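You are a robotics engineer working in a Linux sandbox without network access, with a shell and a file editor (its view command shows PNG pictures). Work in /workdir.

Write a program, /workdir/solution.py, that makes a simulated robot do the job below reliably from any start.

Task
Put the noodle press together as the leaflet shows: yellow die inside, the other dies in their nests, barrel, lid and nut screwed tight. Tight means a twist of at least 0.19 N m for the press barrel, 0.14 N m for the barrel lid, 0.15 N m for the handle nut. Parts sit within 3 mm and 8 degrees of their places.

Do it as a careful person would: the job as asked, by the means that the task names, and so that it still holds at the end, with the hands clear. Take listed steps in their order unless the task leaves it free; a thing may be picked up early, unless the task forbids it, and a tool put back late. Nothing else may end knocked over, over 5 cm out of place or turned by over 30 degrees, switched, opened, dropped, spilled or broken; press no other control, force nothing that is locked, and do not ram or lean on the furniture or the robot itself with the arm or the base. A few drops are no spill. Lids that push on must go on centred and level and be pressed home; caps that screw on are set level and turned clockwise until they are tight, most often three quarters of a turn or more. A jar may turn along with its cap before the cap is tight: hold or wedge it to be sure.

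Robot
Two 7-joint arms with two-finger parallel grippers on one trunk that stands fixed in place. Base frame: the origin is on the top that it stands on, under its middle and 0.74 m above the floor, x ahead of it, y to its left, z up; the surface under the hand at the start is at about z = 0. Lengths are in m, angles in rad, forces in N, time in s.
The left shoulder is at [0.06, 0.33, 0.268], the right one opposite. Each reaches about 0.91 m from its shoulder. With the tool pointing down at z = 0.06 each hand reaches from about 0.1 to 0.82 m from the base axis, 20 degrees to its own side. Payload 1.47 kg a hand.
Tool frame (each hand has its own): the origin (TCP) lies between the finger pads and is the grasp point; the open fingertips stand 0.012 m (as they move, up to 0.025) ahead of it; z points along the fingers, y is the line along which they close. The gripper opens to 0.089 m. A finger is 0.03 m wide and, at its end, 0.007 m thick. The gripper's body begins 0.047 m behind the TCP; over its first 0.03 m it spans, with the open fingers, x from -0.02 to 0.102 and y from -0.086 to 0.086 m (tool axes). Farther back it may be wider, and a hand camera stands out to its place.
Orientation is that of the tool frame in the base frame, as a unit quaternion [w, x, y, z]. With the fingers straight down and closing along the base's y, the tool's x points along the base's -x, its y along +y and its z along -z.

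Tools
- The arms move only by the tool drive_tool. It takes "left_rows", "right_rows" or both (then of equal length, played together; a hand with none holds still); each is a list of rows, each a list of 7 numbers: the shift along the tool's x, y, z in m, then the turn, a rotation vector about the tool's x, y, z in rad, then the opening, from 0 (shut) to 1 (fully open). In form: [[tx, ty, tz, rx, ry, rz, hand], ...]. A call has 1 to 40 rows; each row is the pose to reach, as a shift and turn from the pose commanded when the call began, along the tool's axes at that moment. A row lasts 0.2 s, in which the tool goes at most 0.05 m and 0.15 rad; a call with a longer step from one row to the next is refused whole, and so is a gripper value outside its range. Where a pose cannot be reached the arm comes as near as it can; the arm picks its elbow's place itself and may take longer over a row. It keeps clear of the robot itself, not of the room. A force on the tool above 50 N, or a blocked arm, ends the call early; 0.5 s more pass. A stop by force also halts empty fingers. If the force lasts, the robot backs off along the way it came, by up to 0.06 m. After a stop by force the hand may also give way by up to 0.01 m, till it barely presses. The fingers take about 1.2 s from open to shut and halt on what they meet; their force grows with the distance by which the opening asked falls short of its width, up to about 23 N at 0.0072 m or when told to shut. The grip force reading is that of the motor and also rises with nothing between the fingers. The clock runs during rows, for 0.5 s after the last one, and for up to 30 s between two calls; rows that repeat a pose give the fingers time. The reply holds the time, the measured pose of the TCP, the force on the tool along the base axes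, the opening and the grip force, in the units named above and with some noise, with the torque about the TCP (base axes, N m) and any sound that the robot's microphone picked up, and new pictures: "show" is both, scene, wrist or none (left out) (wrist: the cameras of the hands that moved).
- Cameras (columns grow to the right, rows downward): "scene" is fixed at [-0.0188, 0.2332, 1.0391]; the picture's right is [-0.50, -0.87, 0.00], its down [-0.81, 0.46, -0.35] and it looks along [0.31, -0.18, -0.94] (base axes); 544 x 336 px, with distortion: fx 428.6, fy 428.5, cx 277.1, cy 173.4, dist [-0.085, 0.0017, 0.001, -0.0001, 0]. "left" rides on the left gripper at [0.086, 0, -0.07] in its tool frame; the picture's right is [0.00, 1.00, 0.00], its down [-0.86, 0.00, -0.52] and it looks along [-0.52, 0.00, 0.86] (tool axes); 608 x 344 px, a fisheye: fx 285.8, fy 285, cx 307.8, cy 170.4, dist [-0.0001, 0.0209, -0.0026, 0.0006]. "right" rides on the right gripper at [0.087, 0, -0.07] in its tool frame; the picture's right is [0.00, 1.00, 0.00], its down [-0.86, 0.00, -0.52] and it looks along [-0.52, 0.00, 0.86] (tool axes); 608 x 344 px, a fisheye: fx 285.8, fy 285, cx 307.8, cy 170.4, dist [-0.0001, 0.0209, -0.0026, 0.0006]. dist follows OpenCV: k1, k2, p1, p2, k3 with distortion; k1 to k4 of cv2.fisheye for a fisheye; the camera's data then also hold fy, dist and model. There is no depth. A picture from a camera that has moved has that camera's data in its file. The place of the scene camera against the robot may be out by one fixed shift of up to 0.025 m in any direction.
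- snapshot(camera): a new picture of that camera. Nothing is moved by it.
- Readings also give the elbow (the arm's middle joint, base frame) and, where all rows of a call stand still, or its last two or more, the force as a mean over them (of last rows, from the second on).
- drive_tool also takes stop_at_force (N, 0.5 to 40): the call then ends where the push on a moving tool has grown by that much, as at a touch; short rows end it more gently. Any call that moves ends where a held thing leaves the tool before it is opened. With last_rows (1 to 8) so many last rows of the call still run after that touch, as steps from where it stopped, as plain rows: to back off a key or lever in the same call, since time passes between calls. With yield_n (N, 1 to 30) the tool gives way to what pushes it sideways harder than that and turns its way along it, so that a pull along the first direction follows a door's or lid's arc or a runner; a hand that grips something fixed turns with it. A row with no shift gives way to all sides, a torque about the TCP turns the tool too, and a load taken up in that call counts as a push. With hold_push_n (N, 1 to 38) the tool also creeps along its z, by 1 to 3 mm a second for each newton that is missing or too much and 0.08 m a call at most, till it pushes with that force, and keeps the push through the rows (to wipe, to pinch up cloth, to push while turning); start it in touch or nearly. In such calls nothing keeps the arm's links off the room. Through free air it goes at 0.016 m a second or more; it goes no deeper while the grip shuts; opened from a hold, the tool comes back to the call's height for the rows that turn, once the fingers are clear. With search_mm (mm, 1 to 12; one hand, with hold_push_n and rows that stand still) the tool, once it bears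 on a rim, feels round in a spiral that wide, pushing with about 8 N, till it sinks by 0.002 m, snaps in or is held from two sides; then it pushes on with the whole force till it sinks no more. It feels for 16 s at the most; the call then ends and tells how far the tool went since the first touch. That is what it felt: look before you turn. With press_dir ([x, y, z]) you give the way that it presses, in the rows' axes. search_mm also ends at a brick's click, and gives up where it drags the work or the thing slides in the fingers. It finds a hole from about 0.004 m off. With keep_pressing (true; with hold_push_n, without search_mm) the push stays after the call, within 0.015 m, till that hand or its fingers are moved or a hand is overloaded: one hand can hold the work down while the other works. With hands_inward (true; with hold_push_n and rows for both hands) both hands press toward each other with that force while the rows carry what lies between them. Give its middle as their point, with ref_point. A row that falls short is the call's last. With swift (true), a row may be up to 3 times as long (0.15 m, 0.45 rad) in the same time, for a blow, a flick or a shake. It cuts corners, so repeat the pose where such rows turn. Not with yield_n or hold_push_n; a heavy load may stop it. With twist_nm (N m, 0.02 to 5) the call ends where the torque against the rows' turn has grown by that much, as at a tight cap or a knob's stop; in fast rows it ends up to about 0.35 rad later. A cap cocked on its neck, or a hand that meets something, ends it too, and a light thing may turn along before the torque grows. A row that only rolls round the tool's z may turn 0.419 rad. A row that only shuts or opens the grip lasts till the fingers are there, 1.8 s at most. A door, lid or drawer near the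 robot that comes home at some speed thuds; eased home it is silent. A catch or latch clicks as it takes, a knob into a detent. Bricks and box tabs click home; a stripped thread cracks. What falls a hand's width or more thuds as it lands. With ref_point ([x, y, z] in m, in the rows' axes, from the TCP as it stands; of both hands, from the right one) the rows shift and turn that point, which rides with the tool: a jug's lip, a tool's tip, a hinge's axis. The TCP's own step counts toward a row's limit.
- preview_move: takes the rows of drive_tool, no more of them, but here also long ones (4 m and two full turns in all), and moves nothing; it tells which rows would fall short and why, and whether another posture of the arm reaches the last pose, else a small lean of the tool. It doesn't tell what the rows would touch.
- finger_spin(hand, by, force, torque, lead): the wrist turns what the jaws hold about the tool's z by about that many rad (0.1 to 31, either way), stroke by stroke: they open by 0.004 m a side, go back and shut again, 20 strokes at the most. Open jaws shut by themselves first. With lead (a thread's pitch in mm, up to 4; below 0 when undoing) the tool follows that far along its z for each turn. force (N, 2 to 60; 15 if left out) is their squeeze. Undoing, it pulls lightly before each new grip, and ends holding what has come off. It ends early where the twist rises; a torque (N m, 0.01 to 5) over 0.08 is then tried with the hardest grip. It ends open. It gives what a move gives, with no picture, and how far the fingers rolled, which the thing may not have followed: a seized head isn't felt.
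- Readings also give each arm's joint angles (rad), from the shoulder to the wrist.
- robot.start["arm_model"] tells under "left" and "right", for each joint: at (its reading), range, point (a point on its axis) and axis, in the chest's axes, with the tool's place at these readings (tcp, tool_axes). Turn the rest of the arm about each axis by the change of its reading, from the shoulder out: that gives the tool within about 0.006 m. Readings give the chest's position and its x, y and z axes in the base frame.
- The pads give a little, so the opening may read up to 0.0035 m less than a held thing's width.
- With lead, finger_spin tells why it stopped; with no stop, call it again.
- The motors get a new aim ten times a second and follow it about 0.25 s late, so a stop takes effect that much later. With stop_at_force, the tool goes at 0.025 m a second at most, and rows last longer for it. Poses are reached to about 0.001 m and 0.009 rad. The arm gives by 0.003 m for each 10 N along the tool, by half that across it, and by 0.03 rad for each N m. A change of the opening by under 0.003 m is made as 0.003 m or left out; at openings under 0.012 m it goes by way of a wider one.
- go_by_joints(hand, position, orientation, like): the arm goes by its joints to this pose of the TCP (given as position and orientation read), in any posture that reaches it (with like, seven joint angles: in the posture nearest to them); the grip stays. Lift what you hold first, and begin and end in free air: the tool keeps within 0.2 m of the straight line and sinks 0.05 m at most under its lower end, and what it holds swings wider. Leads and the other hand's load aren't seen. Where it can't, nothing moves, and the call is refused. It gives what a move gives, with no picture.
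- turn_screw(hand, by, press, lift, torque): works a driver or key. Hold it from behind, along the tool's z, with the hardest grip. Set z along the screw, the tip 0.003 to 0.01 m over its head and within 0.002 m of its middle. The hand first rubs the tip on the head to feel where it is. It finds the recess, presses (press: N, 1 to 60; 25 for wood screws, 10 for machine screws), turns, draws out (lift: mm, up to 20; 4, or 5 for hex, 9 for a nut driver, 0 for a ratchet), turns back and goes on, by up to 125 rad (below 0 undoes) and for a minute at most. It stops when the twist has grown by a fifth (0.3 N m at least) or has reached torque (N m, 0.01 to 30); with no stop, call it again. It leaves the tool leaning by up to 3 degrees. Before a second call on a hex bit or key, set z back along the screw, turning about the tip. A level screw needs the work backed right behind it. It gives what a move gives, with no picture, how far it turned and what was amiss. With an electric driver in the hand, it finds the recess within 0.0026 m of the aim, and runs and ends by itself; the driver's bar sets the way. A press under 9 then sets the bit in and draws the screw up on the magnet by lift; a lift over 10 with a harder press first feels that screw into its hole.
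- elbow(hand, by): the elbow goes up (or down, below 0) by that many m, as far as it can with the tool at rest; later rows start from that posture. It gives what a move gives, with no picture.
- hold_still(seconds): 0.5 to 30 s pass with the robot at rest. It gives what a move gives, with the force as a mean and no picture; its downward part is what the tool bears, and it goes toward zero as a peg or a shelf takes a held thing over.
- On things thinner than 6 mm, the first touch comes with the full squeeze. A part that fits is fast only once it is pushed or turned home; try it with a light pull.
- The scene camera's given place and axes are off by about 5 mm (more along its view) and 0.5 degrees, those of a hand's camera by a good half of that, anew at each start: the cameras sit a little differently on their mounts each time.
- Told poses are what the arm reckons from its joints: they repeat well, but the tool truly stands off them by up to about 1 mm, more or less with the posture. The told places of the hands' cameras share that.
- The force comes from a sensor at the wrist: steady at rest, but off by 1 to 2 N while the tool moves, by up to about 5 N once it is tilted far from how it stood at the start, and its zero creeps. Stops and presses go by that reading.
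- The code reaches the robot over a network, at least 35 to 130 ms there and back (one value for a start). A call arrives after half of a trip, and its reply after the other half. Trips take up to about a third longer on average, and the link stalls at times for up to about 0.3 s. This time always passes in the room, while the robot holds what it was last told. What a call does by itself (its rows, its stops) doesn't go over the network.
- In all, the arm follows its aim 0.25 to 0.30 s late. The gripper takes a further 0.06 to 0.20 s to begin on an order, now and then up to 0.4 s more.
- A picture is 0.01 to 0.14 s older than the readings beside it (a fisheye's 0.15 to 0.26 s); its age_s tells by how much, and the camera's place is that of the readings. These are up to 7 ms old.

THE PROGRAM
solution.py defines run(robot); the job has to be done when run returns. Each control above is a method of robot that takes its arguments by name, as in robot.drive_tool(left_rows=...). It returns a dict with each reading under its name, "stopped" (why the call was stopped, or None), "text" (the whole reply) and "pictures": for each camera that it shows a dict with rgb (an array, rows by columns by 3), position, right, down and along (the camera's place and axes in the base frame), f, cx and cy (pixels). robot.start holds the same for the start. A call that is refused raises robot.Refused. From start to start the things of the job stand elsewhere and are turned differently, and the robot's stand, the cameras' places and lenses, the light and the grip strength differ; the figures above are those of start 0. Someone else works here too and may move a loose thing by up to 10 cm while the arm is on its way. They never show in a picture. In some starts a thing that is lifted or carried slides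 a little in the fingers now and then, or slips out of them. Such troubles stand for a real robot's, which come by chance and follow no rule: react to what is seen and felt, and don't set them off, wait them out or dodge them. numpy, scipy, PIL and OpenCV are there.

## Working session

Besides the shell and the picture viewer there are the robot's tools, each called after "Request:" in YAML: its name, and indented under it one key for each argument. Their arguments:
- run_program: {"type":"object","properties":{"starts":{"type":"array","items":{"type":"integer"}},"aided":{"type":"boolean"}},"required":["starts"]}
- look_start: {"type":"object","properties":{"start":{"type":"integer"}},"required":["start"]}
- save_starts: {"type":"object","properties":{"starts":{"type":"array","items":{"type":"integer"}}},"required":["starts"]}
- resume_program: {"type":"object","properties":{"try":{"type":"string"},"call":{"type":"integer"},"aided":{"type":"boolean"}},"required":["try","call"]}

Start 0 reads:
t: 0.0
left_position: [0.3287, 0.3261, 0.3652]
left_orientation: [0.0, 0.0, 1.0, -0.002]
left_ft_force: [0.0, 0.0, 0.0]
left_torque: [0.0, 0.0, 0.0]
left_grip_width: 0.0888
left_grasp_force: 0.0
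left_joint angles: [1.019, -0.918, -0.55, 2.213, -0.433, 1.747, -2.562]
left_elbow: [-0.0241, 0.519, 0.482]
right_position: [0.4937, -0.0507, 0.2692]
right_orientation: [0.0, 0.0, 1.0, 0.0]
right_ft_force: [0.0, 0.0, 0.0]
right_torque: [0.0, 0.0, 0.0]
right_grip_width: 0.0888
right_grasp_force: 0.0
right_joint angles: [0.115, 0.147, 0.49, 1.763, -0.073, 1.248, -2.517]
right_elbow: [0.1449, -0.295, 0.5508]
chest position: [0.0, 0.0001, 0.2679]
chest axes: [[1.0, 0.0, 0.0], [0.0, 1.0, 0.0], [0.0, 0.0, 1.0]]
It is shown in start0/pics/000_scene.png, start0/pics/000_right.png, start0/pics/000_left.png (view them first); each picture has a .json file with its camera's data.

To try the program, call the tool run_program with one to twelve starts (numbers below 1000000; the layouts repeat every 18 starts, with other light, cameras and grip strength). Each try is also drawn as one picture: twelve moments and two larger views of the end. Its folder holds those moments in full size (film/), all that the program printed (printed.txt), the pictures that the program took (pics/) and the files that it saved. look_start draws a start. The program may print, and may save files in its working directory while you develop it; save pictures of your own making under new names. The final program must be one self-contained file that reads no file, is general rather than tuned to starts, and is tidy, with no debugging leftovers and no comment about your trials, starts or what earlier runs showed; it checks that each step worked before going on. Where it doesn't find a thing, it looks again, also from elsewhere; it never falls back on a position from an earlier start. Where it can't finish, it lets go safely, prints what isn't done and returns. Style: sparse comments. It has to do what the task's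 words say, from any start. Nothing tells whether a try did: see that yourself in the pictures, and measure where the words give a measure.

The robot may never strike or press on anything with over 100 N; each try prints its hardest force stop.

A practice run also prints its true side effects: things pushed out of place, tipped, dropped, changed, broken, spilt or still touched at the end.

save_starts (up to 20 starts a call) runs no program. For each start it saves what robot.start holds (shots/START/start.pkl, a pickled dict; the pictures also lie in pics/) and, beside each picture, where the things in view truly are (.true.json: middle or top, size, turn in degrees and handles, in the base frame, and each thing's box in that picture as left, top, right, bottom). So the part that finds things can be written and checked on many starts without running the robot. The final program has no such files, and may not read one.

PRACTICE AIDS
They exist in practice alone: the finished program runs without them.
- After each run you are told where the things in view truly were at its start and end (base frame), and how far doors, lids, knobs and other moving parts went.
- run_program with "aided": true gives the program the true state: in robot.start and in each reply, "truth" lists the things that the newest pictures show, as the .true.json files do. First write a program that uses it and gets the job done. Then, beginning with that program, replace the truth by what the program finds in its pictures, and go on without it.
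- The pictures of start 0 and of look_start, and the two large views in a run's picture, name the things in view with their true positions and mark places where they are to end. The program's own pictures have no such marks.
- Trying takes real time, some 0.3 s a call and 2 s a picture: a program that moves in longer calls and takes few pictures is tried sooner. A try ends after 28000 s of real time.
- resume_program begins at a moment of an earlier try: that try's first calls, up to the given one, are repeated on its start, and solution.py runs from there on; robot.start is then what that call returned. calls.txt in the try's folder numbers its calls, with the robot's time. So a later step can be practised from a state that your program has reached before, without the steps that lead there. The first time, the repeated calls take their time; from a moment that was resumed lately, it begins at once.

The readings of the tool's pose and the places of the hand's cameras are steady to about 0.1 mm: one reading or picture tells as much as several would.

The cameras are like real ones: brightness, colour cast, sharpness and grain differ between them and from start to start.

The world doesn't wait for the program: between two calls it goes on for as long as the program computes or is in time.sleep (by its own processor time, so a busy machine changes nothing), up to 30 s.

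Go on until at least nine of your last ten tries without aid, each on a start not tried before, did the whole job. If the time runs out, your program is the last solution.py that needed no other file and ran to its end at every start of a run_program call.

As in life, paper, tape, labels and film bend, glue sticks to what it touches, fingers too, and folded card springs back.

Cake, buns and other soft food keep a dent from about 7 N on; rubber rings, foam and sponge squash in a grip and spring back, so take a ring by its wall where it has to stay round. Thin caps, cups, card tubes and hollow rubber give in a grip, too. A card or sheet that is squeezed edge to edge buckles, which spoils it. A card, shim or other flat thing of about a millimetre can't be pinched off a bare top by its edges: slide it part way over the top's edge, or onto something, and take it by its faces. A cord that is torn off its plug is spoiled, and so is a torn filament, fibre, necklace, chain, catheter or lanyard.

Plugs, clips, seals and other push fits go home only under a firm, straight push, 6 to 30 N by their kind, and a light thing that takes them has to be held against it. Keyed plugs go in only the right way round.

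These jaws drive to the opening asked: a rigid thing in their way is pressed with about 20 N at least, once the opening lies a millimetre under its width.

```bash
cd /workdir; ls -laR . | head -50; cat start0/pics/*.json; nproc; free -g; python3 -c "import cv2, scipy, numpy, sys; print(sys.version, cv2.__version__, scipy.__version__, numpy.__version__)"; pip list 2>/dev/null
```

```text
.:
total 16
drwxr-xr-x  4 agent agent 4096 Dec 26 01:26 .
drwxr-xr-x 22 root  root  4096 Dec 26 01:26 ..
drwxr-xr-x  2 agent agent 4096 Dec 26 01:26 pics
drwxr-xr-x  3 agent agent 4096 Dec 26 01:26 start0

./pics:
total 8
drwxr-xr-x 2 agent agent 4096 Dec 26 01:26 .
drwxr-xr-x 4 agent agent 4096 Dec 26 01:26 ..

./start0:
total 12
drwxr-xr-x 3 agent agent 4096 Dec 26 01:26 .
drwxr-xr-x 4 agent agent 4096 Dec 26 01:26 ..
drwxr-xr-x 2 agent agent 4096 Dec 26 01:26 pics

./start0/pics:
total 876
drwxr-xr-x 2 agent agent   4096 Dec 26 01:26 .
drwxr-xr-x 3 agent agent   4096 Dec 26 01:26 ..
-rw-r--r-- 1 agent agent    273 Jan  1  1970 000_left.json
-rw-r--r-- 1 agent agent 287065 Jan  1  1970 000_left.png
-rw-r--r-- 1 agent agent    273 Jan  1  1970 000_right.json
-rw-r--r-- 1 agent agent 307466 Jan  1  1970 000_right.png
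-rw-r--r-- 1 agent agent    277 Jan  1  1970 000_scene.json
-rw-r--r-- 1 agent agent 270430 Jan  1  1970 000_scene.png
{"position": [0.2428, 0.3257, 0.4347], "right": [0.0004, 1.0, -0.0049], "down": [0.8565, 0.0023, 0.5162], "along": [0.5162, -0.0045, -0.8564], "f": 285.8, "cx": 307.8, "cy": 170.4, "fy": 285.0, "dist": [-0.0001, 0.0209, -0.0026, 0.0006], "model": "fisheye", "age_s": 0.245}{"position": [0.407, -0.0502, 0.3393], "right": [-0.0011, 1.0, -0.002], "down": [0.8565, 0.0019, 0.5161], "along": [0.5162, -0.0011, -0.8565], "f": 285.8, "cx": 307.8, "cy": 170.4, "fy": 285.0, "dist": [-0.0001, 0.0209, -0.0026, 0.0006], "model": "fisheye", "age_s": 0.229}{"position": [-0.0188, 0.2332, 1.0391], "right": [-0.4968, -0.8679, 0.0], "down": [-0.8119, 0.4647, -0.3534], "along": [0.3067, -0.1755, -0.9355], "f": 428.6, "cx": 277.1, "cy": 173.4, "fy": 428.5, "dist": [-0.085, 0.0017, 0.001, -0.0001, 0], "model": "radial", "age_s": 0.025}2
               total        used        free      shared  buff/cache   available
Mem:               3           0           3           0           0           3
Swap:              0           0           0
3.13.15 (main, Aug  5 2026, 12:25:43) [GCC 15.3.0] 4.12.0 1.16.1 2.3.5
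```

View /workdir/start0/pics/000_scene.png

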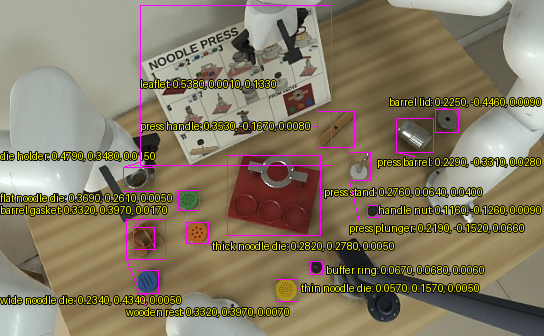

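View /workdir/start0/pics/000_right.png

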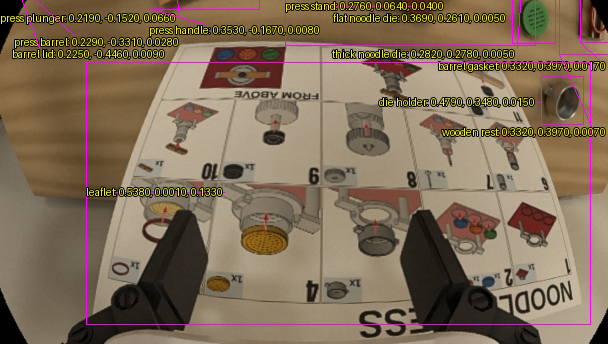

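View /workdir/start0/pics/000_left.png

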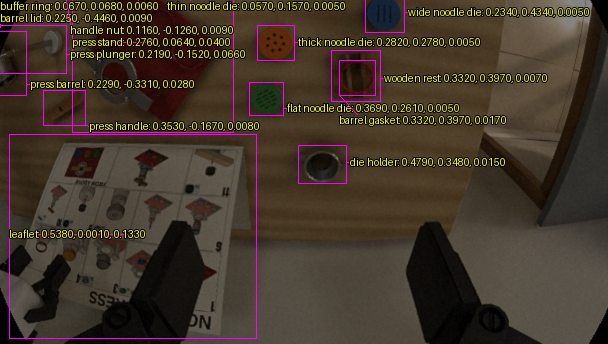

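Request:
save_starts:
  starts: [0,1,2,3,4,5,6,7,8,9,10,11,12,13,14,15,16,17]

```text
shots/0: start.pkl, pics/000_scene.true.json, pics/000_right.true.json, pics/000_left.true.json
shots/1: start.pkl, pics/000_scene.true.json, pics/000_right.true.json, pics/000_left.true.json
shots/2: start.pkl, pics/000_scene.true.json, pics/000_right.true.json, pics/000_left.true.json
shots/3: start.pkl, pics/000_scene.true.json, pics/000_right.true.json, pics/000_left.true.json
shots/4: start.pkl, pics/000_scene.true.json, pics/000_right.true.json, pics/000_left.true.json
shots/5: start.pkl, pics/000_scene.true.json, pics/000_right.true.json, pics/000_left.true.json
shots/6: start.pkl, pics/000_scene.true.json, pics/000_right.true.json, pics/000_left.true.json
shots/7: start.pkl, pics/000_scene.true.json, pics/000_right.true.json, pics/000_left.true.json
shots/8: start.pkl, pics/000_scene.true.json, pics/000_right.true.json, pics/000_left.true.json
shots/9: start.pkl, pics/000_scene.true.json, pics/000_right.true.json, pics/000_left.true.json
shots/10: start.pkl, pics/000_scene.true.json, pics/000_right.true.json, pics/000_left.true.json
shots/11: start.pkl, pics/000_scene.true.json, pics/000_right.true.json, pics/000_left.true.json
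shots/12: start.pkl, pics/000_scene.true.json, pics/000_right.true.json, pics/000_left.true.json
shots/13: start.pkl, pics/000_scene.true.json, pics/000_right.true.json, pics/000_left.true.json
shots/14: start.pkl, pics/000_scene.true.json, pics/000_right.true.json, pics/000_left.true.json
shots/15: start.pkl, pics/000_scene.true.json, pics/000_right.true.json, pics/000_left.true.json
shots/16: start.pkl, pics/000_scene.true.json, pics/000_right.true.json, pics/000_left.true.json
shots/17: start.pkl, pics/000_scene.true.json, pics/000_right.true.json, pics/000_left.true.json
```

```bash
cd /workdir; ls -R shots/0; cat shots/0/pics/000_scene.true.json; echo; python3 -c "
import pickle
d=pickle.load(open('shots/0/start.pkl','rb'))
for k,v in d.items():
    if k=='pictures':
        for c,p in v.items(): print(c,{a:(b if a!='rgb' else b.shape) for a,b in p.items()})
    else: print(k,v)
"
```

```text
shots/0:
pics
start.pkl

shots/0/pics:
000_left.json
000_left.png
000_left.true.json
000_right.json
000_right.png
000_right.true.json
000_scene.json
000_scene.png
000_scene.true.json
{"time_s": 0.0, "things": [{"name": "press stand", "centre": [0.276, 0.064, 0.04], "size": [0.204, 0.17, 0.079], "yaw": -133.0, "tilt": 0, "foot_top_z": [0.0, 0.079], "box": [227, 155, 320, 235]}, {"name": "thin noodle die", "centre": [0.057, 0.157, 0.005], "size": [0.051, 0.051, 0.009], "yaw": 178.0, "tilt": 0, "foot_top_z": [0.0, 0.009], "box": [275, 279, 297, 301]}, {"name": "flat noodle die", "centre": [0.369, 0.261, 0.005], "size": [0.051, 0.051, 0.009], "yaw": 116.0, "tilt": 0, "foot_top_z": [0.0, 0.009], "box": [178, 190, 199, 210]}, {"name": "thick noodle die", "centre": [0.282, 0.278, 0.005], "size": [0.051, 0.051, 0.009], "yaw": -124.0, "tilt": 0, "foot_top_z": [0.0, 0.009], "box": [186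, 222, 208, 243]}, {"name": "wide noodle die", "centre": [0.234, 0.434, 0.005], "size": [0.051, 0.051, 0.009], "yaw": 2.0, "tilt": 0, "foot_top_z": [0.0, 0.009], "box": [137, 270, 158, 293]}, {"name": "die holder", "centre": [0.479, 0.348, 0.015], "size": [0.08, 0.059, 0.03], "yaw": -105.0, "tilt": 0, "foot_top_z": [0.0, 0.03], "box": [123, 167, 155, 191]}, {"name": "barrel gasket", "centre": [0.332, 0.397, 0.017], "size": [0.051, 0.051, 0.005], "yaw": -83.0, "tilt": 0, "foot_top_z": [0.014, 0.019], "box": [133, 227, 154, 249]}, {"name": "press plunger", "centre": [0.219, -0.152, 0.066], "size": [0.044, 0.044, 0.132], "yaw": 110.0, "tilt": 0, "foot_top_z": [0.0, 0.133], "box": [349, 152, 370, 180]}, {"name": "buffer ring", "centre": [0.067, 0.068, 0.006], "size": [0.028, 0.028, 0.012], "yaw": -14.0, "tilt": 0, "foot_top_z": [0.0, 0.012], "box": [310, 261, 322, 274]}, {"name": "press handle", "centre": [0.353, -0.167, 0.008], "size": [0.12, 0.024, 0.016], "yaw": 106.0, "tilt": 0, "foot_top_z": [0.0, 0.016], "box": [317, 111, 354, 147]}, {"name": "press barrel", "centre": [0.229, -0.331, 0.028], "size": [0.055, 0.055, 0.08], "yaw": 21.0, "tilt": 90, "foot_top_z": [0.0, 0.055], "box": [396, 118, 433, 152]}, {"name": "barrel lid", "centre": [0.225, -0.446, 0.009], "size": [0.059, 0.059, 0.018], "yaw": 164.0, "tilt": 0, "foot_top_z": [0.0, 0.018], "box": [435, 109, 458, 132]}, {"name": "handle nut", "centre": [0.116, -0.126, 0.009], "size": [0.026, 0.025, 0.017], "yaw": 63.0, "tilt": 0, "foot_top_z": [0.0, 0.017], "box": [367, 205, 378, 217]}, {"name": "leaflet", "centre": [0.538, 0.001, 0.133], "size": [0.42, 0.193, 0.265], "yaw": -93.0, "tilt": 0, "foot_top_z": [0.0, 0.265], "box": [140, 5, 331, 165]}, {"name": "wooden rest", "centre": [0.332, 0.397, 0.007], "size": [0.07,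 0.07, 0.014], "yaw": -83.0, "tilt": 0, "foot_top_z": [0.0, 0.014], "box": [126, 219, 165, 259]}]}
stopped None
text t: 0.0
left_position: [0.3287, 0.3261, 0.3652]
left_orientation: [0.0, 0.0, 1.0, -0.002]
left_ft_force: [0.0, 0.0, 0.0]
left_torque: [0.0, 0.0, 0.0]
left_grip_width: 0.0888
left_grasp_force: 0.0
left_joint angles: [1.019, -0.918, -0.55, 2.213, -0.433, 1.747, -2.562]
left_elbow: [-0.0241, 0.519, 0.482]
right_position: [0.4937, -0.0507, 0.2692]
right_orientation: [0.0, 0.0, 1.0, 0.0]
right_ft_force: [0.0, 0.0, 0.0]
right_torque: [0.0, 0.0, 0.0]
right_grip_width: 0.0888
right_grasp_force: 0.0
right_joint angles: [0.115, 0.147, 0.49, 1.763, -0.073, 1.248, -2.517]
right_elbow: [0.1449, -0.295, 0.5508]
chest position: [0.0, 0.0001, 0.2679]
chest axes: [[1.0, 0.0, 0.0], [0.0, 1.0, 0.0], [0.0, 0.0, 1.0]]
t 0.0
left_position [0.3287, 0.3261, 0.3652]
left_orientation [0.0, 0.0, 1.0, -0.002]
left_ft_force [0.0, 0.0, 0.0]
left_torque [0.0, 0.0, 0.0]
left_grip_width 0.0888
left_grasp_force 0.0
left_joint angles [1.019, -0.918, -0.55, 2.213, -0.433, 1.747, -2.562]
left_elbow [-0.0241, 0.519, 0.482]
right_position [0.4937, -0.0507, 0.2692]
right_orientation [0.0, 0.0, 1.0, 0.0]
right_ft_force [0.0, 0.0, 0.0]
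right_torque [0.0, 0.0, 0.0]
right_grip_width 0.0888
right_grasp_force 0.0
right_joint angles [0.115, 0.147, 0.49, 1.763, -0.073, 1.248, -2.517]
right_elbow [0.1449, -0.295, 0.5508]
chest position [0.0, 0.0001, 0.2679]
chest axes [[1.0, 0.0, 0.0], [0.0, 1.0, 0.0], [0.0, 0.0, 1.0]]
scene {'position': array([-0.0188,  0.2332,  1.0391]), 'right': array([-0.4968, -0.8679,  0.    ]), 'down': array([-0.8119,  0.4647, -0.3534]), 'along': array([ 0.3067, -0.1755, -0.9355]), 'f': 428.6, 'cx': 277.1, 'cy': 173.4, 'fy': 428.5, 'dist': array([-0.085 ,  0.0017,  0.001 , -0.0001,  0.    ]), 'model': 'radial', 'age_s': 0.025, 'rgb': (336, 544, 3)}
right {'position': array([ 0.407 , -0.0502,  0.3393]), 'right': array([-0.0011,  1.    , -0.002 ]), 'down': array([0.8565, 0.0019, 0.5161]), 'along': array([ 0.5162, -0.0011, -0.8565]), 'f': 285.8, 'cx': 307.8, 'cy': 170.4, 'fy': 285.0, 'dist': array([-0.0001,  0.0209, -0.0026,  0.0006]), 'model': 'fisheye', 'age_s': 0.229, 'rgb': (344, 608, 3)}
left {'position': array([0.2428, 0.3257, 0.4347]), 'right': array([ 4.0e-04,  1.0e+00, -4.9e-03]), 'down': array([0.8565, 0.0023, 0.5162]), 'along': array([ 0.5162, -0.0045, -0.8564]), 'f': 285.8, 'cx': 307.8, 'cy': 170.4, 'fy': 285.0, 'dist': array([-0.0001,  0.0209, -0.0026,  0.0006]), 'model': 'fisheye', 'age_s': 0.245, 'rgb': (344, 608, 3)}
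arm_model {'left': {'at': [1.01927, -0.91717, -0.5496, 2.2129, -0.43214, 1.74725, -2.56145], 'range': [[-3.05433, 3.05433], [-2.02458, 2.05949], [-3.05433, 3.05433], [-0.05236, 3.15905], [-3.05433, 3.05433], [-1.65806, 3.10669], [-3.05433, 3.05433]], 'point': [[0.06, 0.33, 0.0], [0.06, 0.33, 0.0], [-0.0619, 0.5281, 0.1782], [-0.0243, 0.5193, 0.2137], [0.265, 0.3687, 0.3439], [0.265, 0.3687, 0.3439], [0.3286, 0.3267, 0.2471]], 'axis': [[0.0, 0.0, -1.0], [0.8517, 0.524, 0.0], [0.416, -0.6762, -0.6081], [0.5599, 0.7173, -0.4146], [-0.823, 0.5394, -0.178], [0.5486, 0.8361, -0.0028], [-0.0005, 0.0037, 1.0]], 'slides': [False, False, False, False, False, False, False], 'tcp': [0.3287, 0.3261, 0.0973], 'tool_axes': [[-1.0, 0.0006, -0.0005], [0.0006, 1.0, -0.0037], [0.0005, -0.0037, -1.0]]}, 'right': {'at': [0.11589, 0.14731, 0.49096, 1.76348, -0.07383, 1.24878, -2.51659], 'range': [[-3.05433, 3.05433], [-2.02458, 2.05949], [-3.05433, 3.05433], [-0.05236, 3.15905], [-3.05433, 3.05433], [-1.65806, 3.10669], [-3.05433, 3.05433]], 'point': [[0.06, -0.33, 0.0], [0.06, -0.33, 0.0], [0.1027, -0.325, 0.2899], [0.1454, -0.2951, 0.2831], [0.4319, -0.0952, 0.248], [0.4319, -0.0952, 0.248], [0.4935, -0.0507, 0.151]], 'axis': [[0.0, 0.0, 1.0], [-0.1156, 0.9933, 0.0], [0.1458, 0.017, 0.9892], [-0.5653, 0.822, 0.0692], [0.769, 0.5555, -0.3164], [-0.5858, 0.8105, -0.0008], [0.0005, -0.0006, -1.0]], 'slides': [False, False, False, False, False, False, False], 'tcp': [0.4936, -0.0508, 0.0012], 'tool_axes': [[-1.0, -0.0008, -0.0005], [-0.0008, 1.0, -0.0006], [0.0005, -0.0006, -1.0]]}}
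```

```bash
cd /workdir; mkdir -p tmp; python3 -c "
import cv2,numpy as np
for k in range(3):
    ims=[cv2.imread(f'shots/{i}/pics/000_scene.png') for i in range(6*k,6*k+6)]
    ims=[cv2.resize(i,None,fx=1.5,fy=1.5,interpolation=cv2.INTER_CUBIC) for i in ims]
    cv2.imwrite(f'tmp/sc{k}.png',np.vstack([np.hstack(ims[j*2:j*2+2]) for j in range(3)]))
im=cv2.imread('shots/0/pics/000_right.png')
cv2.imwrite('tmp/a.png',cv2.resize(im[::-1,::-1],None,fx=3,fy=3,interpolation=cv2.INTER_CUBIC))
"
```

```text
(no output)
```

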